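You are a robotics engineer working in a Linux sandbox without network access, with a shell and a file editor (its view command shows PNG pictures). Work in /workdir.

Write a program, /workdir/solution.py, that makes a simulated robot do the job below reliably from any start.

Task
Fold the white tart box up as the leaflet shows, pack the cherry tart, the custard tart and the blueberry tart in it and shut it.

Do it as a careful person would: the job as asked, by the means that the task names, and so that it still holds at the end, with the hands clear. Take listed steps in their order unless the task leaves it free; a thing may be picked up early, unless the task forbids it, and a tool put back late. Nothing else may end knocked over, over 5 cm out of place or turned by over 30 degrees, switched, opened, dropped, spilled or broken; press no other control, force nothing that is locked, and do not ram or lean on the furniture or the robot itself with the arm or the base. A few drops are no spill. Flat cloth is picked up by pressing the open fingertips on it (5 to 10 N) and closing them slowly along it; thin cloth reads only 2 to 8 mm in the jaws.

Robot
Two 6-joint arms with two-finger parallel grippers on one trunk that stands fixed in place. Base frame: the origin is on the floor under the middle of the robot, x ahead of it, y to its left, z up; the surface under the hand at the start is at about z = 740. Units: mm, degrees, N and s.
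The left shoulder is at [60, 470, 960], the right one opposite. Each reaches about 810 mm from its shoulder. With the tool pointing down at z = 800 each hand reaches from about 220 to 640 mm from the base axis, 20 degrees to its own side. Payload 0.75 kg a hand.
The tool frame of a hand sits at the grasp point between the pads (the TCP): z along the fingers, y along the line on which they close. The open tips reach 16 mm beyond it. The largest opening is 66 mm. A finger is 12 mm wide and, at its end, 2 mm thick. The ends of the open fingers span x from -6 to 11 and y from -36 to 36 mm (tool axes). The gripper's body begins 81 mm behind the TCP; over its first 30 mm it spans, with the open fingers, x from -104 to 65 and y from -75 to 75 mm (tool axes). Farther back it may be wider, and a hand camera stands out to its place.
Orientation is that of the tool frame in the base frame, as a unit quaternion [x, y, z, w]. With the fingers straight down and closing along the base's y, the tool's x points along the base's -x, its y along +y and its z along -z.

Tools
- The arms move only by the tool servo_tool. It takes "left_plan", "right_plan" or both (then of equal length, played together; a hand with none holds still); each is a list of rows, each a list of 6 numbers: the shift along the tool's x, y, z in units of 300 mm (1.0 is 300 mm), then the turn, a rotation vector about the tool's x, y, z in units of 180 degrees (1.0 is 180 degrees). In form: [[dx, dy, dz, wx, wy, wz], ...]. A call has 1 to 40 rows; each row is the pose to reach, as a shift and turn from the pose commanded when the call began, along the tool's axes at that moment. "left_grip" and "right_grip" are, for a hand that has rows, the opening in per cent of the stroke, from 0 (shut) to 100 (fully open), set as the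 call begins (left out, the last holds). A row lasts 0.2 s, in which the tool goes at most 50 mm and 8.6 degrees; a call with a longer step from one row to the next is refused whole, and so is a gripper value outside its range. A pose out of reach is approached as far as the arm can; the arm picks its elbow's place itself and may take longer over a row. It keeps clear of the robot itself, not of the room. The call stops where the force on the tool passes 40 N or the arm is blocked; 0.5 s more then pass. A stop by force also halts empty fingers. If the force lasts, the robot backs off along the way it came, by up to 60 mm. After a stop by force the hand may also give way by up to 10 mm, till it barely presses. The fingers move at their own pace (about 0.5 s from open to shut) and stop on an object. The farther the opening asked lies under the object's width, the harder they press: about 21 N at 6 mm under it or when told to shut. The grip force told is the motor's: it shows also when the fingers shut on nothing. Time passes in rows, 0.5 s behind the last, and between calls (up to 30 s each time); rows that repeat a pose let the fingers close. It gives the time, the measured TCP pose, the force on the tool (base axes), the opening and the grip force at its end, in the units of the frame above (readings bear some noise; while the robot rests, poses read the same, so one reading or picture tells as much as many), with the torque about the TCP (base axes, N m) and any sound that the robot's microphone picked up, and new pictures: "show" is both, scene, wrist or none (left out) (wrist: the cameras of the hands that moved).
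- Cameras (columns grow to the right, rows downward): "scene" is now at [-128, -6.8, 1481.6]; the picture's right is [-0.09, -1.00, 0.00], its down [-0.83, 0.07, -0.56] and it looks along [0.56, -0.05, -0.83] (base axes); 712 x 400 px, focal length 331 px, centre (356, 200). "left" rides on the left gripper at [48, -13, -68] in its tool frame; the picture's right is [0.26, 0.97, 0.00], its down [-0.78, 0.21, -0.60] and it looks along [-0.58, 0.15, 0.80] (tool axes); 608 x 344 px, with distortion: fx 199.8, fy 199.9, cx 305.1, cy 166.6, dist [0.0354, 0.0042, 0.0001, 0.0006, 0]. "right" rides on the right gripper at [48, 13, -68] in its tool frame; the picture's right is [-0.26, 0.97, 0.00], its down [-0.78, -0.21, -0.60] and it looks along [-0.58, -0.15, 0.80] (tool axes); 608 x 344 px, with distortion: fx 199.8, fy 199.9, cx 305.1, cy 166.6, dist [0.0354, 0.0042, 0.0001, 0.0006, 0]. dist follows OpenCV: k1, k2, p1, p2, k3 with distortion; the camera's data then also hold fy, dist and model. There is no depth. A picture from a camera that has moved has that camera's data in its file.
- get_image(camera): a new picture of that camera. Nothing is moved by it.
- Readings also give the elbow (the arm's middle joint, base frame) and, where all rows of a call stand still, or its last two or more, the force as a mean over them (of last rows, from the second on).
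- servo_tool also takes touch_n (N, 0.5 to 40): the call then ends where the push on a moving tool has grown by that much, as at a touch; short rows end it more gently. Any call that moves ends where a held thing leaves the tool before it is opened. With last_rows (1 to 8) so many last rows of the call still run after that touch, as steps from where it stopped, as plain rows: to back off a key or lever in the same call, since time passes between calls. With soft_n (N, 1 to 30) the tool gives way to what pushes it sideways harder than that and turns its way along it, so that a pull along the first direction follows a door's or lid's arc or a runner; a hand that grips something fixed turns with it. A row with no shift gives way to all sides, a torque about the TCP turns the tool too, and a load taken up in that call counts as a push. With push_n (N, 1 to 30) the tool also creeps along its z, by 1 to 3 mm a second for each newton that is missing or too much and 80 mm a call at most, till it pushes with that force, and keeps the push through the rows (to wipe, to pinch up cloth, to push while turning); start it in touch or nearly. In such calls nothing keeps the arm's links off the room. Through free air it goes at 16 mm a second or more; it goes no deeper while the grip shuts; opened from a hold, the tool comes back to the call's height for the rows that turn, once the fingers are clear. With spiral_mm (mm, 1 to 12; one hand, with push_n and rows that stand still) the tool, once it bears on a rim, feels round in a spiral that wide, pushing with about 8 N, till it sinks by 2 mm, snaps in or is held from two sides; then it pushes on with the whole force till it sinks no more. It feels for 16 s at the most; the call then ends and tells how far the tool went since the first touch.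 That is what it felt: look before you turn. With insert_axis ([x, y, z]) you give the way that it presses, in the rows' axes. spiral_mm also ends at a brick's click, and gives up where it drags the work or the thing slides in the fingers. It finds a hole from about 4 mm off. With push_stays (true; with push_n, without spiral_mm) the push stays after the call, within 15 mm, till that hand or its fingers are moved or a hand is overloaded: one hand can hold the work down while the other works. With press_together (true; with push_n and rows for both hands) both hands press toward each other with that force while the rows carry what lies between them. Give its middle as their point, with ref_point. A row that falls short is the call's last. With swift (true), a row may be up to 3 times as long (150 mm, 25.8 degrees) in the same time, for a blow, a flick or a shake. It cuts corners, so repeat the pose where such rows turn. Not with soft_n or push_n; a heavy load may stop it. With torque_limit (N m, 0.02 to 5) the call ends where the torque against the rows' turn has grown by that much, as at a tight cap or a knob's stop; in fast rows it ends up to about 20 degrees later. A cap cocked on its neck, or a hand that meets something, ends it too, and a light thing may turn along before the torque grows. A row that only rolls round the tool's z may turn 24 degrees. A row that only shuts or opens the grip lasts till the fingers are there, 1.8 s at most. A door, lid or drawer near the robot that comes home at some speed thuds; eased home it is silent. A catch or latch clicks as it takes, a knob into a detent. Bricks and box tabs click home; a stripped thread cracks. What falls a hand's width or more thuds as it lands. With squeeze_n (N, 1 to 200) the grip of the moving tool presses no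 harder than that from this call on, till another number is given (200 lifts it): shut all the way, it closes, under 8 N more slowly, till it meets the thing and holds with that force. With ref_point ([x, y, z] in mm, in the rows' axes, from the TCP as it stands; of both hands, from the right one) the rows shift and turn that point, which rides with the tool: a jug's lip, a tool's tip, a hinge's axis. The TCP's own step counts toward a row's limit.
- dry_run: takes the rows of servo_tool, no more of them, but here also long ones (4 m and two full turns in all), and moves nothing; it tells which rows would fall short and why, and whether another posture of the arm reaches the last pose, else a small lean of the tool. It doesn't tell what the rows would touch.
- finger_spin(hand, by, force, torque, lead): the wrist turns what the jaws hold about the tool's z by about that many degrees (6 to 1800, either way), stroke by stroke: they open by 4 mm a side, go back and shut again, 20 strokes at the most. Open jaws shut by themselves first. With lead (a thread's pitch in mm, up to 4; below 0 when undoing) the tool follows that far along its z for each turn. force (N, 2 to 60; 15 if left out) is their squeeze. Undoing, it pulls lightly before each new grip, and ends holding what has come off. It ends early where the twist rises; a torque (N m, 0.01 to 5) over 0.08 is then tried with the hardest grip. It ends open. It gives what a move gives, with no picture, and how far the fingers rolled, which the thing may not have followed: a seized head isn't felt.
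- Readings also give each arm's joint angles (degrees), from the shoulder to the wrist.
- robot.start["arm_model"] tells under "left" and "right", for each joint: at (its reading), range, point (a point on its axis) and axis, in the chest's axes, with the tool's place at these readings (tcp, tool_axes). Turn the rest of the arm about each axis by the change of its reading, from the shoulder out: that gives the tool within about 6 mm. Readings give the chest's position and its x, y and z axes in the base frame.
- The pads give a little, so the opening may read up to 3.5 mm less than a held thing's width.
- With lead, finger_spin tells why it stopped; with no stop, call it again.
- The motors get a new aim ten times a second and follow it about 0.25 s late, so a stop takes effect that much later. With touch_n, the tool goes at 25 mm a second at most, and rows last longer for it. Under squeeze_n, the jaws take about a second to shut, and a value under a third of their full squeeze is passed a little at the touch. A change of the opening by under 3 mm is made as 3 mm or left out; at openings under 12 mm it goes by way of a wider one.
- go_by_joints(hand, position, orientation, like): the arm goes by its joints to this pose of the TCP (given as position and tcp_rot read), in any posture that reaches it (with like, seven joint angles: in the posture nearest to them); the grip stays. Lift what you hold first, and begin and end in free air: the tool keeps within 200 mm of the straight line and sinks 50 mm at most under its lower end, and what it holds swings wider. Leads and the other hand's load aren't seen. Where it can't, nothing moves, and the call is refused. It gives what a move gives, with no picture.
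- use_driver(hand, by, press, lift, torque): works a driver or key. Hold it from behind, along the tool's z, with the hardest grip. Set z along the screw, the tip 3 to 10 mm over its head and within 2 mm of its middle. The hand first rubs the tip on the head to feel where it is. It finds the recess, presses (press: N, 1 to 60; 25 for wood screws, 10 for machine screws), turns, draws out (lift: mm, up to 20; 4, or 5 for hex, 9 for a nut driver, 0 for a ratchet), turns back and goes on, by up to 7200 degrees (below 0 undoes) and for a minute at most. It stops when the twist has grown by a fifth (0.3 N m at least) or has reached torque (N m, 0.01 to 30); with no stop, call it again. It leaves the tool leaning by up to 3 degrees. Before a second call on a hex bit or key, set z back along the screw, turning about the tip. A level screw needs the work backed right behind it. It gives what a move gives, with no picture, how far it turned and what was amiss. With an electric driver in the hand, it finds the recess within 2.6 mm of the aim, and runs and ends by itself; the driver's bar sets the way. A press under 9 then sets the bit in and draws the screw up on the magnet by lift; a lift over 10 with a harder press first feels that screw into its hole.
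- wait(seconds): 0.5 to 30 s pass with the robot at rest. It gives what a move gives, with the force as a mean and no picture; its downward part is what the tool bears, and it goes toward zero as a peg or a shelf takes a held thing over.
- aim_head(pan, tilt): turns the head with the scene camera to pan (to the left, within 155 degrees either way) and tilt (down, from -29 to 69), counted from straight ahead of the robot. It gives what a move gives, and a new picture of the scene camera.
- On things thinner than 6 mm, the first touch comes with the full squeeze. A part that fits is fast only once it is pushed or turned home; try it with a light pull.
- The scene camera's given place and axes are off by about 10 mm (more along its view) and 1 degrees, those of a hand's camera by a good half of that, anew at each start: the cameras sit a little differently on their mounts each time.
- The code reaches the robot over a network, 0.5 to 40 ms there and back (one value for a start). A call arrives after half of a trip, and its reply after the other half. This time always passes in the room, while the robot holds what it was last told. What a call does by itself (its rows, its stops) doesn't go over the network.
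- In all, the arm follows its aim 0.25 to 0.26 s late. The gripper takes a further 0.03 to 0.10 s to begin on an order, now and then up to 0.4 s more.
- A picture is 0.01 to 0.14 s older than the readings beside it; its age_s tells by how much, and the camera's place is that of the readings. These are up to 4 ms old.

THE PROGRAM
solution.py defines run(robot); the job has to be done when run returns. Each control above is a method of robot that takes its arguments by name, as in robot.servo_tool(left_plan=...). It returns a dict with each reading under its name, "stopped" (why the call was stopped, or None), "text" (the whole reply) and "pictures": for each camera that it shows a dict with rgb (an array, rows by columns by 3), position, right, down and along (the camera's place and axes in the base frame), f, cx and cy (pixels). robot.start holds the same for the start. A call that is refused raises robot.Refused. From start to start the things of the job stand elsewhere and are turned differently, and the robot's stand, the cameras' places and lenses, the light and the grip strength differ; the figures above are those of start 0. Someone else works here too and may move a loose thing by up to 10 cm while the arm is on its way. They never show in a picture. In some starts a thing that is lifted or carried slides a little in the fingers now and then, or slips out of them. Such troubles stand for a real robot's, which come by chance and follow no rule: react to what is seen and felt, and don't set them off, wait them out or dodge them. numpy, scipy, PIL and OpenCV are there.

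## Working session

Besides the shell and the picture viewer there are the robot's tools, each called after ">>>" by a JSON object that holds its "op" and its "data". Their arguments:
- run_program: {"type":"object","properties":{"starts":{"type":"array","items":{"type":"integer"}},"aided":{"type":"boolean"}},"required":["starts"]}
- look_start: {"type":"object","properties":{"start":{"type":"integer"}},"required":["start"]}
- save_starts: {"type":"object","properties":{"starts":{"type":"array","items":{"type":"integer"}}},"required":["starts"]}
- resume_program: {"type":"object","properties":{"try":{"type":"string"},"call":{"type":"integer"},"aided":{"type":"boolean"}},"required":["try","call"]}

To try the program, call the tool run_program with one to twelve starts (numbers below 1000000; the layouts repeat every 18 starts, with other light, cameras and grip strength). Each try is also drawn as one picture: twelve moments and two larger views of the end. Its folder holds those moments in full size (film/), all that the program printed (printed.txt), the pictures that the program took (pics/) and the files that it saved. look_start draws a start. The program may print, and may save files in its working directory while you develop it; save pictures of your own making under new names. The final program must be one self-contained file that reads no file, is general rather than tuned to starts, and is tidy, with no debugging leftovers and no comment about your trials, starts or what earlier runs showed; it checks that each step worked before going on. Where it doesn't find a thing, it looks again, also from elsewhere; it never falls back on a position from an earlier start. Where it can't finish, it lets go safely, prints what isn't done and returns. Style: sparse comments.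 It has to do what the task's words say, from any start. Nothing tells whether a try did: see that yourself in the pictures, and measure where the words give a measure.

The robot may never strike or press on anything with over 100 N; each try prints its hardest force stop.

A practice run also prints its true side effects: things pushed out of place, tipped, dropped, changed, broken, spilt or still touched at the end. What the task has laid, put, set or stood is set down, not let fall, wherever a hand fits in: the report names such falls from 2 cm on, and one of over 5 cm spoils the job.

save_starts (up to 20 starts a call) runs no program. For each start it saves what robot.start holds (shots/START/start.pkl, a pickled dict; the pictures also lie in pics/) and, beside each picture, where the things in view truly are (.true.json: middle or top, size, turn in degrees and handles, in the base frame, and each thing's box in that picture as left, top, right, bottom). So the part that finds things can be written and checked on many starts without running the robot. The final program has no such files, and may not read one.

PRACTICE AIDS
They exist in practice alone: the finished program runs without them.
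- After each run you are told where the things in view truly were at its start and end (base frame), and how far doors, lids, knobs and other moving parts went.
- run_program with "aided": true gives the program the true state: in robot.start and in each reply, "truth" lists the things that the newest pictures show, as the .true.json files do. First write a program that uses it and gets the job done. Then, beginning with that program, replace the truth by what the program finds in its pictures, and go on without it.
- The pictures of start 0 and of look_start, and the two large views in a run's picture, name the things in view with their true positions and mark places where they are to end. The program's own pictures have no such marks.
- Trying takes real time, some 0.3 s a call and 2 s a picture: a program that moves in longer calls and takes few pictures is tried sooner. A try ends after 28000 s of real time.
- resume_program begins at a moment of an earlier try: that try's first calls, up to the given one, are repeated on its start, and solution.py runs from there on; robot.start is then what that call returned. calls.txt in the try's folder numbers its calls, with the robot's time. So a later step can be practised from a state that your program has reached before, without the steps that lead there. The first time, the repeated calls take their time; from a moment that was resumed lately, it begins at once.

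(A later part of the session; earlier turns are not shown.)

```bash
cd /workdir && cat src/b_box.py && cat src/d_plan.py
```

```text
# ---------------------------------------------------------------- the box

# Blank frame: origin under the middle of the base, x to the front wall, y to the far side.
CARD = 3.


def mirrored(half):
    half = np.array(half, float)
    return np.vstack([half, half[::-1] * [1, -1]])


def make_panels():
    """name: (parent, crease frame with y outward, outline on the flat blank)"""
    def crease(x, y, outward):
        return pose(rz(outward - 90), [x, y, CARD / 2])

    panels = {
        'base': (None, None, mirrored([(89.1, 84), (-89, 84)])),
        'front': ('base', crease(89.1, 0, 0), mirrored([(142.3, 85.2), (89.1, 85.2)])),
        'top': ('front', crease(142.3, 0, 0), mirrored([(149, 81.3), (142.3, 81.3)])),
        'inner': ('top', crease(149, 0, 0),
                  mirrored([(200, 27), (203, 30), (203, 61), (200, 64), (200, 78.6), (149, 81.3)])),
        'back': ('base', crease(-89, 0, 180), mirrored([(-89, 84), (-142, 84)])),
        'lid': ('back', crease(-142, 0, 180), mirrored([(-142, 79.4), (-310.4, 79.4)])),
        'flap': ('lid', crease(-310.4, 0, 180), mirrored([(-310.4, 75), (-356, 63.5)]))}
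    side = np.array([(86.3, 84), (86.3, 137.2), (-86.3, 137.2), (-86.3, 84)])
    ear = np.array([(85.7, 87), (145.7, 87), (145.7, 125.3), (125.5, 135.1), (85.7, 135.1)])
    wing = np.array([(-148.5, 79.4), (-150, 87), (-158, 99.5), (-174, 112), (-197.5, 124.7), (-286.5, 124.7),
                     (-304, 79.4)])
    for name, s in (('near', -1), ('far', 1)):
        panels[name + ' side'] = ('base', crease(0, 84 * s, 90 * s), (side * [1, s])[::s])
        panels[name + ' wing'] = ('lid', crease(-242, 79.4 * s, 90 * s), (wing * [1, s])[::s])
        for end, e in (('front', 1), ('back', -1)):
            panels['%s %s ear' % (name, end)] = (name + ' side', crease(85.7 * e, 111 * s, 90 - 90 * e),
                                                 (ear * [e, s])[::e * s])
    return panels


PANELS = make_panels()
CREASES = list(PANELS)[1:]
LOCKED = {'front': 90., 'top': 81., 'inner': 98., 'near side': 90., 'far side': 90., 'near front ear': 90.,
          'far front ear': 90.}


def length_of(name):
    _, crease, outline = PANELS[name]
    return tf(inv(crease), np.c_[outline, np.zeros(len(outline))])[:, 1].max()


def along_outline(outline, spacing):
    return np.vstack([np.linspace(a, b, int(norm(b - a) / spacing) + 1, endpoint=False)
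                      for a, b in zip(outline, np.roll(outline, -1, 0))])


RIMS = {name: along_outline(np.c_[p[2], np.full(len(p[2]), CARD / 2)], 12) for name, p in PANELS.items()}


class Box:
    def __init__(self, base, angle=()):
        self.base = base
        self.angle = dict.fromkeys(CREASES, 0.)
        self.angle.update(angle)

    def slack(self):
        """By how much each crease may have moved by itself."""
        locked = self.angle['inner'] > 85
        return np.array([.01 if abs(a) < 1 or locked and name in LOCKED else 2. for name, a in self.angle.items()])

    def frames(self):
        """For each panel, the pose that takes it from the flat blank to the room."""
        out = {'base': self.base}
        for name in CREASES:
            parent, crease, _ = PANELS[name]
            out[name] = out[parent] @ crease @ pose(rx(self.angle[name])) @ inv(crease)
        return out

    def crease(self, name):
        return self.frames()[PANELS[name][0]] @ PANELS[name][1]

    def corners(self):
        return [tf(F, np.c_[PANELS[name][2], np.full(len(PANELS[name][2]), CARD / 2)])
                for name, F in self.frames().items()]

    def rims(self, but=()):
        return np.vstack([tf(F, RIMS[name]) for name, F in self.frames().items() if name not in but])


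def span(name, low, high):
    return [{name: angle} for angle in np.arange(low, high + 1, 4.)]


# ---------------------------------------------------------------- moving about

OPEN = 66.
TIGHT = -27  # the least room that will do
PARK = {hand: place(DOWN, [300, -440 * SIGN[hand], 950]) for hand in SIGN}
ASIDE = {'left': place(rz(50) @ DOWN, [210, 650, 1030]), 'right': PARK['right']}


def best(choices, rate):
    """The first choice with room enough, else the roomiest, and its room."""
    found = None, -np.inf
    for choice in choices:
        room = rate(choice)
        if room > found[1]:
            found = choice, room
        if room >= 0:
            break
    return found


def need(found):
    choice, room = found
    if room < TIGHT:
        raise NoRoom('a hand finds no room for its work')
    return choice


class Planner(Mover):
    def __init__(self, robot):
        super().__init__(robot)
        self.box, self.room, self.tarts = None, Room(), {}
        self.alone = False

    def things(self, but):
        """Points on what stands about and is not to be touched."""
        P = [CRUST + [*centre, TABLE + 11] for kind, centre in self.tarts.items() if not (kind in but or self.alone)]
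        P = np.vstack(P + [[[0, 0, 1e4]]] + ([self.box.rims(but)] if self.box else []))
        return P[P[:, 2] > TABLE + 8]

    def ease(self, hand, path, width=OPEN, touching=()):
        """How much room the tightest pose of a path leaves; under 0 it is too tight."""
        joints = [ik(hand, T) for T in path]
        if any(q is None for q in joints) or abs(np.diff(joints + joints[-1:], axis=0)).max() > 150:
            return -999
        limit = min(min((q - Q_MIN).min(), (Q_MAX - q).min(), q[4] - 8, q[2] - 20) for q in joints)
        if limit < 1:
            return limit - 100
        other = self.arm[OTHER[hand]]
        own, theirs = hand_blocks(hand, width), hand_blocks(other.hand, other.width)
        points, their_points = block_points(own), tf(other.goal, block_points(theirs))
        their_arm, things = forearm(other.hand, other.goal), self.things(touching)
        high = (things[:, 2] > TABLE + 70) & ('lid' not in touching)  # the raised lid is easily hooked
        room = [4 * (limit - 7)]
        for T in path:
            back, there, own_arm = inv(T), tf(T, points), forearm(hand, T)
            room += [block_gap(DECK, there) - 25, norm((there - shoulder(hand))[:, :2], axis=1).min() - 95,
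                     tf(T, block_points(own[:4]))[:, 2].min() - TABLE - 5, self.room.gap(there) - 20,
                     2 * block_gap(own, tf(back, things), np.where(high, 21, 8)),
                     2 * (norm(own_arm[:, None] - things[high], axis=2).min(initial=999) - 60)]
            if apart(T, other.goal)[0] < 500 and not self.alone:
                room += [block_gap(own, tf(back, their_points)) - 30, block_gap(own, tf(back, their_arm)) - 65,
                         block_gap(theirs, tf(inv(other.goal), there)) - 30,
                         block_gap(theirs, tf(inv(other.goal), own_arm)) - 65]
        return min(room)

    def swing(self, hand, T, **options):
        """Go to T through free air, by way of the hand's own side or from higher up if need be."""
        start = self.arm[hand].goal
        home = tf(PARK[hand], TIP)

        def leg(A, B):
            a, b = ik(hand, A), ik(hand, B)
            if a is None or b is None:
                return [B]
            n = int(max(abs(b - a).max() / 7, apart(A, B)[0] / 40)) + 1
            return [place(fk(hand, q)[:3, :3], p) for q, p in
                    zip(np.linspace(a, b, n + 1)[1:], np.linspace(tf(A, TIP), tf(B, TIP), n + 1)[1:])]

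        def drawn_back(A, share, up):
            p, q = tf(A, TIP), ik(hand, A)
            p = p + (home - p) * share + [0, 0, up]
            turn = bearing(p - shoulder(hand)) - SIGN[hand] * q[0]
            return place(rz(turn) @ A[:3, :3], p)

        if ik(hand, T) is None:
            raise Failed('a pose is out of reach')
        routes = [[]] + [[drawn_back(start, s, up), drawn_back(T, s, up)]
                         for s, up in ((.2, 0), (.25, 20), (0, 70), (.5, 30), (1, 0), (.3, 130))]
        paths = [sum((leg(A, B) for A, B in zip([start] + route, route + [T])), []) for route in routes]
        ends = min(0, self.ease(hand, [start]), self.ease(hand, [T]))
        path = need(best(paths, lambda path: self.ease(hand, path[:-1] or path) - max(ends, -40)))
        self.go(hand, *path, step=45, turn=8, **options)

    def parked(self, hand):
        return apart(self.arm[hand].goal, PARK[hand])[0] < 5

    def park(self, hand):
        if not self.parked(hand):
            self.rise(hand, 100)
            self.swing(hand, PARK[hand], grip=OPEN, squeeze_n=200)

    def hover(self, hand, T, height=100, **options):
        self.rise(hand, height, carrying=options.get('carrying', False))
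        self.swing(hand, shift(0, 0, TABLE + height - tf(T, TIP)[2]) @ T, **options)

    def retreat(self, hand):
        """Let go of whatever the hand presses or holds, back it out and park it."""
        arm = self.arm[hand]
        if arm.press:
            self.go(hand, shift(0, 0, 4) @ arm.goal, press=0, rows=3)
        if arm.grip_force > 2 and arm.width > .8:
            self.go(hand, arm.goal, grip=arm.width + 16, squeeze_n=200, hold=2, free=False)
        if not self.parked(hand) and block_gap(hand_blocks(hand, arm.width), tf(inv(arm.goal), self.things(()))) < 30:
            backs = [arm.goal @ shift(0, 0, -far) for far in (60 + 60 * norm(arm.goal[:2, 2]), 50, 25, 0)]
            self.go(hand, best(backs, lambda T: joint_margin(hand, T) - 1)[0])
        self.park(hand)

    def clear_hands(self):
        for attempt in range(3):
            try:
                for hand in sorted(SIGN, key=lambda hand: self.arm[hand].press):
                    self.retreat(hand)
                return
            except Stopped as trouble:
                print('clear the hands: %s' % trouble)
        raise Failed('the hands do not come clear')


# ---------------------------------------------------------------- looking

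class Looker(Planner):
    def __init__(self, robot):
        super().__init__(robot)
        self.calibration = Calibration(self.arm, robot.start)
        self.axes, self.unsure, self.surveys = {}, set(TARTS), 0

    def view(self, name, slack=None):
        picture = self.robot.get_image(camera=name)['pictures'][name]
        camera = self.calibration.camera(name, self.calibration.joints(name, picture))
        return View(picture, camera, slack or ((.5, .04) if name == 'scene' else (.5, .15)))

    def find_blank(self):
        """Find the flat box, with the hands out of the way; gives the view that shows it."""
        for hand in SIGN:
            self.swing(hand, ASIDE[hand], grip=OPEN)
        for pan in (0, 25, -25):
            self.robot.aim_head(pan=pan, tilt=56)
            view, box = self.view('scene', (10, 1)), Box(flat_pose(420, 80, 0))
            box.base = search(box, view, 400, range(0, 360, 5))
            if fit(box, [view], np.r_[30, 30, 10, box.slack()], (8, 6, 4, 3, 2, 2))[1] > .5:
                self.box = box
                return view
        raise Failed('the flat box is not found')

    def map_room(self, view, box):
        view.camera = self.calibration.camera('scene', told_pose(view.lens))
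        box.base = search(box, view, 60, range(-6, 7, 2))
        self.room = Room()
        self.room.add_table(view, box)
        self.room.add_leaflet(view, box)

    def get_bearings(self):
        self.anchor()
        for arm in self.arm.values():
            arm.goal = arm.pose
        view = self.find_blank()
        blank = Box(self.box.base)
        self.map_room(view, blank)
        self.survey(8)
        self.map_room(view, blank)
        self.find_tarts()

    def sight(self, name):
        """Add a picture of the box to the calibration, if the box is plain in it."""
        view, box = self.view(name, (15, 3)), Box(self.box.base, self.box.angle)
        view.camera = box.base @ inv(search(box, view, 70, range(-12, 13, 3))) @ view.camera
        told, share = fit(box, [view], np.r_[[.001] * 3, box.slack()], (16, 12, 8, 4, 3, 2, 2)[2 * (name == 'scene'):])
        if share > .5:
            self.calibration.add(name, view, box, told)

    def viewpoints(self, hand, count, targets=None):
        """Poses that show some points, or the box, to a hand's camera from postures as unlike as can be."""
        if targets is None:
            targets = [P for P in tf(self.box.base, [[70, 0, 0], [-50, 0, 0], [-170, 0, 0]]) if P[0] > 290]
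        leans = [(0, 0)] + [(lean, way) for lean in (22, 42) for way in range(0, 360, 60)]
        poses = [place(rz(way) @ ry(lean) @ rz(spin - way) @ DOWN, target, [-20, 0, distance])
                 for target in targets for lean, way in leans for spin in range(0, 360, 45) for distance in (140, 240)]
        poses = [T for T in poses
                 if joint_margin(hand, T) > 10 and (abs(ik(hand, T)[3:] - [0, 75, 0]) < [70, 50, 140]).all()]
        postures = np.reshape([ik(hand, T) for T in poses], (-1, 6)) * [2, 2, 2, 1.5, 2, 1]
        chosen, unlike = [], norm(postures - postures.sum(0) / max(1, len(poses)), axis=1) + 500
        while len(chosen) < count and unlike.max(initial=0) > 0:
            i = unlike.argmax()
            unlike[i] = 0
            if self.ease(hand, [poses[i], shift(0, 0, -30) @ poses[i]]) >= 0:
                chosen.append(poses[i])
                unlike = np.minimum(unlike, norm(postures - postures[i], axis=1))
        return sorted(chosen, key=lambda T: ik(hand, T)[5])

    def tour(self, hand, count, targets=None):
        """Lead a hand round its viewpoints, leaving out those that it can't get to."""
        for T in self.viewpoints(hand, count, targets):
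            try:
                self.swing(hand, T, grip=OPEN)
            except Failed:
                continue
            yield

    def survey(self, count):
        """Calibrate both arms and the head on the box where it lies."""
        calibration = self.calibration
        self.clear_hands()
        for hand in SIGN:
            for _ in range(3):
                before = len(calibration.sights)
                calibration.places.append([*self.box.base[:2, 3], yaw_of(self.box.base)])
                self.sight('scene')
                calibration.solve()
                start = self.box.base = flat_pose(*calibration.places[-1])
                for _ in self.tour(hand, count):
                    self.sight(hand)
                self.park(hand)
                self.look()
                if apart(start, self.box.base, (0, 0, 0))[0] < 15 and len(calibration.sights) > before + 3:
                    break
                del calibration.sights[before:], calibration.places[-1]
            else:
                raise Failed('the %s camera does not make out the box' % hand)
            calibration.solve()
            self.box.base = flat_pose(*calibration.places[-1])
        for hand, arm in self.arm.items():
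            arm.goal = arm.pose
            self.go(hand, PARK[hand])
        self.room.add_table(self.look()[0], self.box)
        self.surveys += 1

    def follow(self, start, views, guesses):
        box, cameras = Box(start, self.box.angle), [view.camera for view in views]
        fit(box, views, np.r_[10, 10, 3, box.slack() / 20], (5, 3))
        for some in guesses:
            scan(box, views, some)
        loose = [any(name in some[0] for some in guesses) for name in CREASES]
        share = fit(box, views, np.r_[10, 10, 3, np.where(loose, 5, box.slack())], (3, 2, 2))[1]
        for view, camera in zip(views, cameras):
            view.camera = camera
        return share, box

    def fallen(self, kind):
        return self.axes[kind][2] < .9

    def packed(self, kind):
        """Whether a tart stands in the box, by itself and where the wings and the flap come down clear of it."""
        x, y, _ = tf(inv(self.box.base), [*self.tarts[kind], TABLE])
        free = all(norm(self.tarts[kind] - centre) > 45 for other, centre in self.tarts.items() if other != kind)
        standing = not (kind in self.unsure or self.fallen(kind))
        return self.box.angle['back'] > 25 and standing and free and -62 < x < 49 and abs(y) < 50

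    def box_at(self, base):
        """Take a new place of the box; what is packed in it goes along."""
        move = base @ inv(self.box.base)
        self.tarts.update({kind: tf(move, [*self.tarts[kind], TABLE])[:2] for kind in filter(self.packed, self.tarts)})
        self.box.base = base

    def look(self, *guesses):
        """Bring the model of the box up to date. Each argument lists the states that some creases may be in."""
        for attempt in range(3):
            near = [hand for hand, arm in self.arm.items() if not (self.parked(hand) or arm.press)]
            views = [self.view(name) for name in ['scene'] + near]
            found = [self.follow(self.box.base, views, guesses)]
            if found[0][0] < .55:
                start = search(self.box, views[0], 150 + 75 * attempt, range(-40, 41, 4))
                found.append(self.follow(start, views, guesses))
            share, box = max(found, key=lambda fitted: fitted[0])
            if share > .4:
                self.box.angle = box.angle
                self.box_at(box.base)
                return views
            self.clear_hands()
            for T in self.viewpoints('right', attempt):
                self.swing('right', T)
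        raise Failed('the box is lost from sight')

    def approach(self, hand, T, height=100, **options):
        """Hover over a pose in the box's frame and look again; gives that pose in the room."""
        start = self.box.base
        self.hover(hand, start @ T, height, squeeze_n=200, **options)
        above = self.arm[hand].goal
        self.look()
        if apart(start @ T, self.box.base @ T)[0] > 10 or self.arm[hand].goal is not above:
            raise Failed('the box has moved')
        return self.box.base @ T

    def note_tarts(self, camera, kinds, grid=Grid((500, 0), 540, 2.5)):
        """Take the places of some tarts from a picture. One that has fallen over shows no filling, so it is told
        by being the one that is missed, and only from nearby and in full view."""
        def allowed(spot):
            return (self.room.support(spot) > -45 and self.room.gap([*spot, TABLE]) > 0
                    and all(norm(spot - centre) > 30 for kind, centre in self.tarts.items() if kind not in kinds))

        view, found, fallen = self.view(camera), {}, []
        for clear, tart, colour in find_tarts(view, grid, allowed):
            if upright(tart) and clear > .2:
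                found.setdefault(kind_of(colour), tart)
            elif clear > .3 and camera != 'scene' and view.shows(tf(tart, np.vstack([CRUST, CUP]))):
                fallen.append(tart)
        for kind in self.unsure & set(self.tarts) - set(found):
            found.update((kind, tart) for tart in fallen[::-1] if norm(tart[:2, 3] - self.tarts[kind]) < 250)
        for kind in set(kinds) & set(found):
            if kind in self.unsure or self.fallen(kind) or norm(found[kind][:2, 3] - self.tarts[kind]) > 12:
                self.tarts[kind], self.axes[kind] = found[kind][:2, 3], found[kind][:3, 2]
                self.unsure = self.unsure - {kind}

    def check_tart(self, hand, kind):
        """Look at a tart from the hand that is above it."""
        self.unsure.add(kind)
        self.note_tarts(hand, [kind], Grid(self.tarts[kind], 140, 2))

    def find_tarts(self):
        """Look where the tarts are, and search from nearer for those whose place is in doubt."""
        self.clear_hands()
        self.note_tarts('scene', TARTS)
        last = [[*self.tarts[kind], TABLE] for kind in self.unsure if kind in self.tarts]
        anywhere = [[x, y, TABLE] for x in (350, 550) for y in (-300, 0, 300)]
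        for (count, targets), hand in product(((2, last), (6, anywhere)), SIGN):
            if self.unsure:
                for _ in self.tour(hand, count, targets):
                    self.note_tarts(hand, self.unsure)
                    if not self.unsure:
                        break
                self.park(hand)
        if self.unsure:
            raise Failed('the %s tart is not found' % ' and the '.join(self.unsure))
```

```bash
cd /workdir && sed -n 600,635p runs/097_start137/calls.txt | cut -c1-220; ls runs/097_start137/pics | tail -40; cat work/mont.py; cat src/x1.py
```

```text
600 1051.2 s servo_tool
601 1051.3 s get_image
602 1051.3 s get_image
603 1053.3 s servo_tool
604 1059.2 s servo_tool
605 1059.2 s get_image
606 1059.3 s get_image
607 1060.7 s servo_tool
608 1067.7 s servo_tool
609 1069.2 s servo_tool
610 1070.9 s servo_tool
611 1072.0 s servo_tool
612 1076.2 s servo_tool
613 1076.2 s get_image
614 1076.3 s get_image
615 1078.3 s servo_tool
616 1082.7 s servo_tool
617 1082.7 s get_image
618 1082.7 s get_image
619 1084.5 s servo_tool
620 1085.7 s servo_tool
621 1087.0 s servo_tool
622 1088.2 s servo_tool
623 1091.6 s servo_tool
624 1091.6 s get_image
625 1091.6 s get_image
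626 1093.0 s servo_tool
627 1096.4 s servo_tool
628 1098.1 s servo_tool
629 1099.9 s servo_tool
630 1101.0 s servo_tool
631 1105.1 s servo_tool
632 1105.2 s get_image
633 1105.3 s get_image
634 1107.2 s servo_tool
635 1111.6 s servo_tool
689_scene.json
689_scene.png
690_scene.json
690_scene.png
693_scene.json
693_scene.png
694_right.json
694_right.png
700_scene.json
700_scene.png
701_left.json
701_left.png
708_scene.json
708_scene.png
709_scene.json
709_scene.png
712_scene.json
712_scene.png
713_right.json
713_right.png
718_scene.json
718_scene.png
719_left.json
719_left.png
726_scene.json
726_scene.png
727_scene.json
727_scene.png
730_scene.json
730_scene.png
731_right.json
731_right.png
738_scene.json
738_scene.png
739_left.json
739_left.png
746_scene.json
746_scene.png
747_scene.json
747_scene.png
import sys, cv2, numpy as np
d, out = sys.argv[1], sys.argv[2]
names = sys.argv[3:]
ims=[]
for n in names:
    im = cv2.imread('runs/%s/pics/%s.png'%(d,n))
    if 'scene' in n:
        im = im[60:340,130:626]
    im = cv2.resize(im,(500,283))
    cv2.putText(im,n,(5,18),0,.6,(0,255,255),2)
    ims.append(im)
while len(ims)%3: ims.append(np.zeros_like(ims[0]))
cv2.imwrite(out,np.vstack([np.hstack(ims[i:i+3]) for i in range(0,len(ims),3)]))

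import base64, zlib
STATE=None; STATES=[]
class Dev(Job):
    mend=False; depth=0
    def n(s): return len(s.robot.log)-1
    def truth(s,things=None):
        b=Box(s.box.base,s.last if hasattr(s,'last') else ()); th=true_box(things or s.robot.get_image(camera='scene')['truth'],b); s.last=dict(b.angle); return b,th
    def sight(s,name):
        n=len(s.calibration.sights); super().sight(name); s.robot.log[-1]['tag']='sight'
        if len(s.calibration.sights)==n: print('  sight rejected',name,s.n())
    def view(s,name,slack=None):
        v=super().view(name,slack); e=s.robot.log[-1]; e['camera']=v.camera
        if s.box: e['box']=(s.box.base,dict(s.box.angle))
        if name=='scene': s.scene_i=s.n()
        return v
    def follow(s,start,views,guesses):
        r=super().follow(start,views,guesses); s.share=r[0]; s.robot.log[s.scene_i]['guesses']=[[dict(x) for x in g] for g in guesses]; return r
    def look(s,*g):
        v=super().look(*g); e=s.robot.log[s.scene_i]; e['tag']='look'; e['views']=len(v)
        if not e.get('truth'):
            if g: print('#',s.scene_i,say(s.box))
            return v
        b,th=s.truth(e['truth']); D=inv(b.base)@s.box.base; d=np.r_[s.box.base[:2,3]-b.base[:2,3],yaw_of(D)]; e['true']=(b.base,dict(b.angle))
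        bad={n:s.box.angle[n] for n in CREASES if abs(s.box.angle[n]-b.angle[n])>4 and 'white tart box '+TRUE[n] in th}
        jump=not hasattr(s,'d0') or abs(d-s.d0).max()>1.5; s.d0=d
        if g or bad or jump or s.share<.55: print('#',s.scene_i,'(%.0f %.0f %.0f)'%(*b.base[:2,3],yaw_of(b.base)),*['%s=%.0f'%(short(n),b.angle[n]) for n in CREASES if any(n in x[0] for x in g)],'err',d,'sh%.2f'%s.share,*['SAW %s=%.0f/%.0f'%(short(n),a,b.angle[n]) for n,a in bad.items()])
        if s.mend: s.box.angle.update({n:b.angle[n] for n,a in bad.items() if abs(a-b.angle[n])>8})
        return v
    def peek(s,tag):
        if not s.robot.start.get('truth'): return
        b,th=s.truth(); s.robot.log[-1]['tag']=tag; D=inv(s.box.base)@b.base; R=b.base[:3,:3].T
        print('   ',s.n(),tag,'d(%.0f %.0f %.1f)'%(*D[:2,3],yaw_of(D)),*['%s=%.0f'%(short(n),a) for n,a in b.angle.items() if abs(a-s.box.angle[n])>1.5],*['%s F%s m%s w%.0f/%.0f'%(h[0],(R@a.force).round(),(R@s.miss(h)).round(),a.width,a.grip_force) for h,a in s.arm.items() if not s.parked(h)])
    def find_tarts(s):
        super().find_tarts(); e=s.robot.log[s.scene_i]
        if e.get('truth'):
            T={t['name']:t for t in e['truth']}; d={k[:2]:(c-T[k+' tart']['centre'][:2]).round() for k,c in s.tarts.items() if k+' tart' in T}
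            if max(norm(x) for x in d.values())>5: print('  tarts off',s.n(),d)
    def carry(s,kind,hand,pick,put):
        print('  carry',s.n(),kind,hand,tf(pick,PAD)[:2].round(),'->',tf(put,PAD)[:2].round(),'slants',[round(deg(np.arccos(-T[2,2]))) for T in (pick,put)]); super().carry(kind,hand,pick,put)
    def set_down(s,hand,T,above=24):
        if not 40<s.arm[hand].width<48: print('    w',s.arm[hand].width)
        super().set_down(hand,T,above)
    def slide(s,r): print('  slide',s.n(),'to (%.0f %.0f %.0f)'%(*r[-1][:2,3],yaw_of(r[-1]))); super().slide(r)
    def drag(s,r): print('  drag',s.n(),'to (%.0f %.0f %.0f)'%(*r[-1][:2,3],yaw_of(r[-1]))); super().drag(r)
    def survey(s,n):
        if STATE and (s.box.angle['near side']>3 or len(s.calibration.places)>2): return
        print('  survey',s.n(),say(s.box)); super().survey(n)
    def get_bearings(s):
        if not STATE: super().get_bearings()
    def bring(s,*a):
        if not (STATE and not s.depth): super().bring(*a)
    def see_to(s,what,done,*a,**k):
        if done(): return
        s.mark(what); s.depth+=1
        try: super().see_to(what,done,*a,**k)
        finally: s.depth-=1
    def pack_tarts(s): s.mark('pack'); super().pack_tarts()
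    def twist(s,h,n):
        g,room=s.twisting_grasp(h,n)
        if not n.endswith('ear'): print('  twist',s.n(),n,'slant %.0f room %.0f'%(deg(np.arcsin(-g[1,2])),room))
        return super().twist(h,n)
    def wait(s,t):
        super().wait(t)
        if t in (12,.5): s.peek('waited')
    def anchor(s): print('  anchor',s.n()); super().anchor()
    def tuck_flap(s,t): s.peek('tipped'); super().tuck_flap(t); s.peek('tucked')
    def mark(s,what):
        n=s.n()+(STATE[1] if STATE else 0); print('==',n,what,'t%.0f'%(time.time()-s.t0))
        c=s.calibration
        s.marks[n]=zlib.compress(pickle.dumps(dict(arm={h:dict(a.__dict__) for h,a in s.arm.items()},cal=(c.head,c.mounts,c.places,c.sights),box=(s.box.base,dict(s.box.angle)),
            room=(s.room.outline,np.float16(s.room.edge),np.float16(s.room.obstacle)),tarts=dict(s.tarts),more=dict(axes=dict(s.axes),unsure=set(s.unsure),clicks=s.clicks),lean=s.room.lean)))
    def restore(s,blob):
        d=pickle.loads(zlib.decompress(base64.b64decode(blob))); c=s.calibration
        for h in SIGN: s.arm[h].__dict__.update(d['arm'][h])
        c.head,c.mounts,c.places,c.sights=d['cal']; s.box=Box(*d['box']); s.tarts=d['tarts']; s.last=dict(s.box.angle)
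        s.room.outline=d['room'][0]; s.room.edge,s.room.obstacle=map(np.float32,d['room'][1:]); s.room.lean=d.get('lean',np.array([.3,0,0]))
        s.__dict__.update(d.get('more',dict(axes={k:UP for k in TARTS},unsure=set(),clicks=2)))
def run(robot):
    global STATE
    import sys; out=sys.stdout; sys.stdout=open('dev.txt','w',buffering=1)
    r=Spy(robot); st=r.start
    if STATES:
        sg=list(st['left_position'])+list(st['right_position']) if 'left_position' in st else list(list(st['pictures'].values())[0]['rgb'][::7,::7].mean((0,1)))*2
        STATE=min(STATES,key=lambda x:norm(np.subtract(x[2],sg))); print('state',STATE[3],STATE[1])
    if STATE: Calibration.__init__=lambda s,arms,start: setattr(s,'arms',arms)
    if 'left_position' not in r.start: Arm.read0,Arm.read=Arm.read,lambda s,x: s.read0(x) if 'left_position' in x else None
    j=Dev(r); r.job=j; j.t0=time.time(); j.marks={'off':STATE[1] if STATE else 0}
    if STATE: j.restore(STATE[0])
    try: script(j)
    except Failed as e: print('FAILED',e)
    finally: r.save(); pickle.dump(j.marks,open('marks.pkl','wb')); print('calls',j.n(),'real',round(time.time()-j.t0)); sys.stdout=out; print(*open('dev.txt').read().split('\n')[-3:])
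```

```bash
cd /workdir && cat src/c_see.py
```

```text
# ---------------------------------------------------------------- pictures

def told_pose(picture):
    u, _, vt = np.linalg.svd(np.c_[picture['right'], picture['down'], picture['along']])
    return pose(u @ vt, picture['position'])


def nudge(x):
    return pose(rotv(x[3:]), x[:3])


def disc(radius):
    return cv2.getStructuringElement(cv2.MORPH_ELLIPSE, (2 * radius + 1,) * 2)


class View:
    """A picture and the pose of its camera, which is known within `slack` (mm, degrees)."""

    def __init__(self, picture, camera, slack):
        self.lens, self.camera, self.slack = picture, camera, np.repeat(slack, 3)
        rgb = cv2.GaussianBlur(np.float32(picture['rgb']), (0, 0), .6)
        total = rgb.sum(2) + 10
        tint, green = (rgb[..., 2] - rgb[..., 0]) / total, rgb[..., 1] / total - 1 / 3
        pale = (abs(tint + .025) < .07) & (abs(green) < .025)
        level = np.percentile(np.append(total[pale], 500), 93)
        self.rgb = rgb / np.median(np.vstack([rgb[pale & (total > .85 * level)], [level / 3] * 3]), 0)
        light = self.rgb.mean(2)
        self.tint = (self.rgb[..., 2] - self.rgb[..., 0]) / (3 * light + .05)
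        self.table = (self.tint > .07) & (light > .2)
        dark = np.uint8((light < .42) & ~self.table)
        size = 1 if picture['f'] > 220 else 3
        self.hidden = cv2.dilate(cv2.morphologyEx(dark, cv2.MORPH_OPEN, disc(size)), disc(2)) > 0
        self.card = (light > .42) & (abs(self.tint) < .06)
        self.floor = (self.tint < -.06) & (light > .2)

    def project(self, P):
        Q, lens = tf(inv(self.camera), P), self.lens
        x, y = np.moveaxis(Q[..., :2] / np.maximum(Q[..., 2:], 1), -1, 0)
        k1, k2, p1, p2, k3 = lens.get('dist', np.zeros(5))
        r2 = np.minimum(x * x + y * y, 9)
        d = 1 + r2 * (k1 + r2 * (k2 + r2 * k3))
        x, y = x * d + 2 * p1 * x * y + p2 * (r2 + 2 * x * x), y * d + p1 * (r2 + 2 * y * y) + 2 * p2 * x * y
        return np.stack([lens['f'] * x + lens['cx'], lens.get('fy', lens['f']) * y + lens['cy']], -1) - .5

    def sample(self, image, u, outside=0):
        return map_coordinates(np.float32(image), [u[..., 1], u[..., 0]], order=1, cval=outside)

    def shows(self, P):
        """Whether some points all lie within the picture."""
        return self.sample(np.ones(self.card.shape), self.project(P)).min() > 0

    def overhead(self, image, grid, z=CARD):
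        """An image redrawn as seen from above, for things at height z."""
        u = np.float32(self.project(np.dstack([grid.points, np.full(grid.shape, TABLE + z)])))
        return cv2.remap(np.float32(image), u[..., 0], u[..., 1], cv2.INTER_LINEAR)


class Grid:
    """Square cells on the table."""

    def __init__(self, centre, half, cell):
        steps = np.arange(-int(half / cell), int(half / cell) + 1) * cell
        self.points = np.stack(np.meshgrid(steps, steps), -1) + np.asarray(centre, float)[:2]
        self.shape, self.cell = self.points.shape[:2], cell

    def index(self, P):
        return (np.asarray(P)[..., :2] - self.points[0, 0]) / self.cell

    def paint(self, polygons):
        mask = np.zeros(self.shape, np.uint8)
        for P in polygons:
            cv2.fillPoly(mask, [np.int32(self.index(P) * 16)], 1, shift=4)
        return mask

    def distance(self, mask):
        """How far each cell lies outside a mask; negative inside."""
        outside, inside = (cv2.distanceTransform(np.uint8(m), cv2.DIST_L2, 5) for m in (mask == 0, mask > 0))
        return np.clip(outside - inside, -999, 999) * self.cell

    def read(self, field, P):
        i = self.index(np.reshape(P, (-1, np.shape(P)[-1])))
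        return map_coordinates(field, [i[:, 1], i[:, 0]], order=1, mode='nearest')


# ---------------------------------------------------------------- seeing the box

def make_marks():
    """Points along all panel rims: panel, place, outward direction, and whether the rim is a cut edge."""
    marks = []
    for i, (name, (_, _, outline)) in enumerate(PANELS.items()):
        creases = [c for n, (parent, c, _) in PANELS.items() if c is not None and name in (n, parent)]
        for a, b in zip(outline, np.roll(outline, -1, 0)):
            out = unit([a[1] - b[1], b[0] - a[0], 0]) * -np.sign(cv2.contourArea(np.float32(outline), True))
            cut = not any(abs(tf(inv(c), [[*a, 0], [*b, 0]])[:, 1]).max() < 1 for c in creases)
            n = int(norm(b - a) / 6)
            marks += [(i, *(a + (b - a) * (k + .5) / n), CARD / 2, *out, cut) for k in range(n)]
    marks = np.array(marks)
    return marks[:, 0].astype(int), marks[:, 1:4], marks[:, 4:7], marks[:, 7] > 0


def make_borders(outline):
    """Lines (a, b, c) round a panel, with a x + b y + c positive outside."""
    hull = cv2.convexHull(np.float32(outline))[:, 0]
    out = np.array([unit(d[::-1] * [1, -1]) for d in np.roll(hull, -1, 0) - hull])
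    return np.c_[out, -(out * hull).sum(1)]


def hangs_on(name, crease):
    return name is not None and (name == crease or hangs_on(PANELS[name][0], crease))


MARK_PANEL, MARK_PLACE, MARK_OUT, MARK_CUT = make_marks()
BORDERS = [make_borders(p[2]) for p in PANELS.values()]
MOVES = np.array([[hangs_on(name, crease) for crease in CREASES] for name in PANELS])


def first_hit(frames, eye, P, own):
    """How far beyond P the rays from the eye first meet a panel other than their own."""
    ray = P - eye
    length, hit = norm(ray, axis=1), np.full(len(P), np.inf)
    for i, (F, border) in enumerate(zip(frames, BORDERS)):
        e, d = tf(inv(F), eye), ray @ F[:3, :3]
        t = (CARD / 2 - e[2]) / (d[:, 2] + 1e-9)
        inside = ((e[:2] + t[:, None] * d[:, :2]) @ border[:, :2].T + border[:, 2]).max(1) < .5
        hit = np.where(inside & (t > 0) & (own != i), np.minimum(hit, (t - 1) * length), hit)
    return hit


class Edges:
    """The rims that a view should show of a box, and how much of an edge there is at offsets across them."""

    def __init__(self, view, box, reach):
        frames, eye = np.array(list(box.frames().values())), view.camera[:3, 3]
        F = frames[MARK_PANEL]
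        middle = np.einsum('nij,nj->ni', F[:, :3, :3], MARK_PLACE) + F[:, :3, 3]
        out = np.einsum('nij,nj->ni', F[:, :3, :3], MARK_OUT)
        face = F[:, :3, 2] * np.sign(((eye - middle) * F[:, :3, 2]).sum(1))[:, None] * CARD / 2
        P = middle + face
        u = view.project(P)
        slope = np.stack([view.project(P + d) - u for d in np.eye(3)], 1)
        along = np.einsum('ni,nij->nj', np.cross(out, face), slope)
        across = along[:, ::-1] * [1, -1] / (norm(along, axis=1, keepdims=True) + 1e-9)
        across *= np.sign(np.einsum('ni,nij,nj->n', out, slope, across))[:, None]
        slope = np.einsum('nij,nj->ni', slope, across)
        scale = norm(slope, axis=1) + 1e-9
        cut = np.maximum(-2 * (face * slope).sum(1), 0) * MARK_CUT
        way = slope / scale[:, None] ** 2
        behind = first_hit(frames, eye, P + way * (cut + 2)[:, None], MARK_PANEL)
        on_card = behind < np.inf
        seen = ((first_hit(frames, eye, P, MARK_PANEL) > -4) & (MARK_CUT | ~on_card) & (behind > 7)
                & (tf(inv(view.camera), P)[:, 2] > 30) & (view.sample(view.hidden, u, 1) < .5))
        self.panel, self.points, self.slope = MARK_PANEL[seen], P[seen], slope[seen]
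        self.weight = np.minimum(norm(along, axis=1)[seen], 1) ** .5
        self.offsets = np.arange(-reach, reach + .1, .5)
        u, across, cut, on_card = u[seen, None], across[seen, None], cut[seen, None], on_card[seen, None]

        def at(image, offset, outside=0):
            return view.sample(image, u + across * (self.offsets + offset)[..., None], outside)

        red = view.rgb[..., 0]
        step = at(red, -1) - at(red, 1)
        line = np.minimum(at(red, -1.5), at(red, cut + 1.5)) - at(red, cut / 2)
        shade = abs(at(red, cut / 2 - 1) - at(red, cut / 2 + 1)) * (cut < 1.6) * np.where(cut > .4, .6, 1)
        clear = (at(view.hidden, -1, 1) + at(view.hidden, cut + 1, 1) < .5) * (1 - at(view.table, -2.5))
        ground = np.maximum(at(view.table, cut + 2.5), .8 * at(view.floor, cut + 2.5))
        self.strength = clear * np.where(on_card, np.maximum(line * (cut > .4), shade) / .12, step / .25 * ground)
        self.outline = ~on_card[:, 0]
        self.astray = at(view.table, -2.5)[:, len(self.offsets) // 2]
        self.spills = at(view.card, cut + 2.5)[:, len(self.offsets) // 2] * self.outline

    def score(self):
        return self.weight @ (np.clip(self.strength.max(1), 0, 1) - .3 - .7 * self.astray - .4 * self.spills)

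    def nearest(self):
        """The offset of the best edge across each rim point, and the weight that it deserves."""
        s, rows = self.strength, np.arange(len(self.points))
        k = (np.minimum(s, 1 + s / 4) * (1 - .4 * (self.offsets / self.offsets[-1]) ** 2))[:, 1:-1].argmax(1) + 1
        before, peak, after = s[rows, k - 1], s[rows, k], s[rows, k + 1]
        offset = self.offsets[k] + np.clip(.25 * (before - after) / np.minimum(before - 2 * peak + after, -1e-6),
                                           -.5, .5)
        good = (peak > .35) & (np.minimum(before, after) > .4 * peak)
        return offset, good * np.minimum(peak, 1) * self.weight * np.where(self.outline, 1, .6)


def fit(box, views, slack, reaches=(4, 3, 2, 2)):
    """Move the box, its creases and the cameras, each within its slack, until the rims lie on the pictures' edges.
    Gives what the pictures tell about these (an information matrix), and the share of the rims that were found."""
    slack = np.concatenate([slack] + [view.slack for view in views])
    moved, first = np.zeros(len(slack)), 3 + len(CREASES)
    for reach in reaches:
        rows, offsets, weights, expected = [], [], [], 1e-9
        creases = np.array([box.crease(name) for name in CREASES])
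        for i, view in enumerate(views):
            edges = Edges(view, box, reach)
            g, P, C = edges.slope, edges.points, view.camera
            J = np.zeros((len(P), len(slack)))
            J[:, :2], J[:, 2] = g[:, :2], rad(np.cross(P - box.base[:3, 3], g)[:, 2])
            turns = np.cross(creases[:, :3, 0], P[:, None] - creases[:, :3, 3])
            J[:, 3:first] = rad((turns * g[:, None]).sum(2)) * MOVES[edges.panel]
            J[:, first + 6 * i:first + 6 * i + 6] = -np.c_[g @ C[:3, :3], rad(np.cross(P - C[:3, 3], g) @ C[:3, :3])]
            offset, weight = edges.nearest()
            rows.append(J), offsets.append(offset), weights.append(weight)
            expected += (edges.weight * np.where(edges.outline, 1, .6)).sum()
        J, offsets, weights = np.vstack(rows), np.concatenate(offsets), np.concatenate(weights)
        x = np.zeros(len(slack))
        for spread in np.geomspace(reach / 2, max(.6, reach / 6), 5):
            w = weights / (1 + ((offsets - J @ x) / spread) ** 2) / max(1, reach / 4) ** 2
            told = J.T @ (J * w[:, None])
            x = np.linalg.solve(told + np.diag(slack ** -2.), J.T @ (w * offsets) - moved / slack ** 2)
        moved += x
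        box.base = shift(x[0], x[1], 0) @ box.base @ pose(rz(x[2]))
        for name, turn in zip(CREASES, x[3:]):
            box.angle[name] += turn
        for view, change in zip(views, x[first:].reshape(-1, 6)):
            view.camera = view.camera @ nudge(change)
    return told, weights @ (abs(offsets - J @ x) < 1) / expected


class Hidden(dict):
    """A guess that puts a panel out of sight, where it can't score with edges."""


def scan(box, views, guesses):
    """Set some creases to the guess that suits the pictures best."""
    def score(guess):
        shape = Box(box.base, {**box.angle, **guess})
        edges = [Edges(view, shape, 1 if view.lens['f'] > 220 else 2.5) for view in views]
        return sum(some.score() for some in edges) + 11 * isinstance(guess, Hidden)

    box.angle.update(max(guesses, key=score))


def search(box, view, radius, turns):
    """The pose, within a radius and some turns, at which the box's silhouette suits the picture best."""
    cell, eye, start = 4, view.camera[:3, 3], box.base
    near, wide = Grid(start[:3, 3], 440, cell), Grid(start[:3, 3], 440 + radius, cell)
    contrast = view.overhead(1. * view.card - view.table, wide)
    found = []
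    for turn in turns:
        box.base = start @ pose(rz(turn))
        shadows = [eye + (P - eye) * (eye[2] - TABLE - CARD) / np.maximum(eye[2] - P[:, 2:], 30)
                   for P in box.corners()]
        distance = near.distance(near.paint(shadows))
        match = cv2.matchTemplate(contrast, np.float32(-np.sign(distance) * (abs(distance) < 22)), cv2.TM_CCORR)
        _, score, _, index = cv2.minMaxLoc(match)
        found.append((score, turn, *(np.array(index) - len(match) // 2) * cell))
    box.base = start
    _, turn, x, y = max(found)
    return shift(x, y, 0) @ start @ pose(rz(turn))


# ---------------------------------------------------------------- seeing the table and the tarts

class Room:
    """The table top, and the leaflet that stands on it."""

    def __init__(self):
        self.grid = Grid((500, 50), 800, 5)
        self.outline = np.zeros((0, 2))
        self.obstacle, self.lean = np.full(self.grid.shape, 999.), np.zeros(3)

    def seen(self, view, image):
        return np.uint8(view.overhead(image, self.grid, 0) > .5) * (self.grid.points[..., 0] > 235)

    def add_table(self, view, box):
        grid = self.grid
        blank = grid.distance(grid.paint(box.corners()))
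        blue = cv2.morphologyEx(self.seen(view, view.table), cv2.MORPH_OPEN, disc(3))
        labels = cv2.connectedComponents(np.uint8(blue | (blank < 25)))[1]
        joined = grid.points[(labels == labels.flat[blank.argmin()]) & (blue > 0)]
        self.outline = cv2.convexHull(np.float32(np.vstack([joined, box.base[:2, 3], self.outline])))[:, 0]
        self.edge = -grid.distance(grid.paint([self.outline]))

    def add_leaflet(self, view, box):
        grid = self.grid
        free = (self.edge > 0) & (grid.distance(grid.paint(box.corners())) > 12)
        other = cv2.morphologyEx(free * self.seen(view, ~view.table & ~view.hidden), cv2.MORPH_CLOSE, disc(1))
        other = cv2.morphologyEx(other, cv2.MORPH_OPEN, disc(8))
        if other.any():
            ways = np.array([[cos(a), sin(a), 0] for a in range(-80, 81, 2)])
            depths = grid.points[other > 0] @ ways[:, :2].T
            self.lean = .4 * ways[(depths < depths.min(0) + 15).sum(0).argmax()]
            self.obstacle = grid.distance(other)

    def support(self, P):
        """How far the outermost of some points is from the table's edge."""
        return self.grid.read(self.edge, P).min()

    def gap(self, P):
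        """How near some points come to the leaflet, which leans back from its foot."""
        P = np.reshape(P, (-1, 3))
        height = P[:, 2] - TABLE
        return np.maximum(self.grid.read(self.obstacle, P - height[:, None] * self.lean), height - 275).min()


TARTS = ('cherry', 'custard', 'blueberry')
UP = np.array([0, 0, 1.])
CIRCLE = np.array([[cos(a), sin(a), 0] for a in range(0, 360, 15)])
CRUST = 23.5 * CIRCLE + 6.5 * UP  # from the middle of the tart
CUP = np.vstack([19 * CIRCLE - 11 * UP, 22 * CIRCLE + 3 * UP])
# A tart stands, lies on its side, or lies upside down.
LIES = ([pose(p=11 * UP)] + [pose(rz(way) @ ry(66), 22 * UP) for way in range(0, 360, 15)] + [pose(ry(180), 11 * UP)])


def upright(tart):
    return tart[2, 2] > .9


def crust_pattern(eye, tart, cell):
    """How a tart shows in an image redrawn from above: weights on its crust, and on what is round it."""
    grid = Grid(tart[:3, 3], 60, cell)

    def outside(points):
        P = tf(tart, points)
        shadow = eye + (P - eye) * (eye[2] - TABLE - 18) / (eye[2] - P[:, 2:])
        return grid.distance(grid.paint([cv2.convexHull(np.float32(shadow[:, :2]))[:, 0]]))

    distance = outside(CRUST)
    crust, around = (np.float32(np.clip(1 - abs(distance - middle) / 5, 0, 1)) for middle in (0, 9))
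    if tf(inv(tart), eye)[2] < 0:
        cup = outside(CUP)
        return crust * (cup > 0), np.maximum(around, cup < -3)
    return crust, around


def likeliest_lie(view, warm, spot):
    """The pose of a tart near a spot that accounts for most crust, and how clear that crust is."""
    patch, guesses = view.overhead(warm, Grid(spot, 96, 1.5), 18), []
    for lie in LIES:
        crust, around = crust_pattern(view.camera[:3, 3], shift(*spot, TABLE) @ lie, 1.5)
        match = cv2.matchTemplate(patch, crust - .6 * around, cv2.TM_CCORR)
        _, total, _, index = cv2.minMaxLoc(match)
        tart = shift(*spot + (np.array(index) - len(match) // 2) * 1.5, TABLE) @ lie
        guesses.append(((total - .12 * crust.sum()) * (1.2 if upright(lie) else 1), tart, total / (crust.sum() + 1)))
    return max(guesses, key=lambda guess: guess[0])[1:]


def find_tarts(view, grid, allowed):
    """Things with a rim of crust, the clearest first: (how clear, pose, colour of the filling)."""
    warm, eye = np.clip((view.rgb[..., 0] - view.rgb[..., 2] - .03) / .22, 0, 1), view.camera[:3, 3]
    crust, around = crust_pattern(eye, shift(*eye[:2], TABLE) @ LIES[0], grid.cell)
    rings = cv2.filter2D(view.overhead(warm, grid, 18), -1, crust / crust.sum() - around / around.sum(),
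                         borderType=cv2.BORDER_CONSTANT)
    peaks = (rings > .05) & (rings == cv2.dilate(rings, disc(int(30 / grid.cell))))
    found = []
    for spot in islice(filter(allowed, grid.points[peaks][np.argsort(-rings[peaks])]), 10):
        tart, clear = likeliest_lie(view, warm, spot)
        filling = view.project(tf(tart, np.vstack([radius * CIRCLE + 8 * UP for radius in (6, 10, 14)])))
        if all(apart(tart, other, (0, 0, 0))[0] > 35 for _, other, _ in found):
            found.append((clear, tart, [np.median(view.sample(view.rgb[..., i], filling)) for i in range(3)]))
    return sorted(found, key=lambda tart: -tart[0])


def kind_of(colour):
    _, green, blue = np.divide(colour, sum(colour) + 1e-6)
    return 'blueberry' if blue > .31 else 'custard' if green > .31 else 'cherry'


# ---------------------------------------------------------------- calibration

class Calibration:
    """Where the arms and cameras truly are, reckoned from their sights of the box."""
    ARM = np.r_[2, .7, .7, 3, 2, 2, [.2] * 6, 3.5, 3.5, 6, [.5] * 3]
    HEAD = np.array([10, 10, 18, 1, 1, 1.])

    def __init__(self, arms, start):
        self.arms, self.head = arms, np.zeros(6)
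        self.mounts = {hand: inv(read_pose(start, hand)) @ told_pose(start['pictures'][hand]) for hand in arms}
        self.places, self.sights = [], []

    def joints(self, name, picture):
        if name == 'scene':
            return told_pose(picture)
        return refine(name, self.arms[name].q, told_pose(picture) @ inv(self.mounts[name]))

    def camera(self, name, joints):
        if name == 'scene':
            return joints @ nudge(self.head)
        arm = self.arms[name]
        return fk(name, joints + arm.error(joints)) @ self.mounts[name] @ nudge(arm.cal[12:])

    def add(self, name, view, box, told):
        doubt = np.linalg.inv(told + np.diag(np.r_[[1e6] * 3, box.slack() ** -2., [1e-4] * 3, [1e-2] * 3]))[-6:, -6:]
        doubt += np.diag(np.repeat([.5, .12] if name in self.arms else [.3, .02], 3) ** 2)
        self.sights.append((name, self.joints(name, view.lens), len(self.places) - 1, inv(view.camera) @ box.base,
                            np.linalg.cholesky(np.linalg.inv(doubt)).T))

    def solve(self):
        spread = np.r_[self.ARM, self.ARM, self.HEAD]

        def misses(x):
            self.arms['left'].cal, self.arms['right'].cal, self.head = x[:18], x[18:36], x[36:42]
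            self.places = list(x[42:].reshape(-1, 3))
            out = [x[:42] / spread, (x - start)[42:] / 1e3]
            for name, joints, k, seen, weight in self.sights:
                D = seen @ inv(flat_pose(*self.places[k])) @ self.camera(name, joints)
                miss = weight @ np.r_[D[:3, 3], deg(cv2.Rodrigues(D[:3, :3])[0][:, 0])]
                out.append(miss / (1 + miss @ miss / 20) ** .25)
            return np.concatenate(out)

        start = np.concatenate([self.arms['left'].cal, self.arms['right'].cal, self.head, *self.places])
        misses(least_squares(misses, start, method='lm', xtol=1e-5, ftol=1e-4).x)
```

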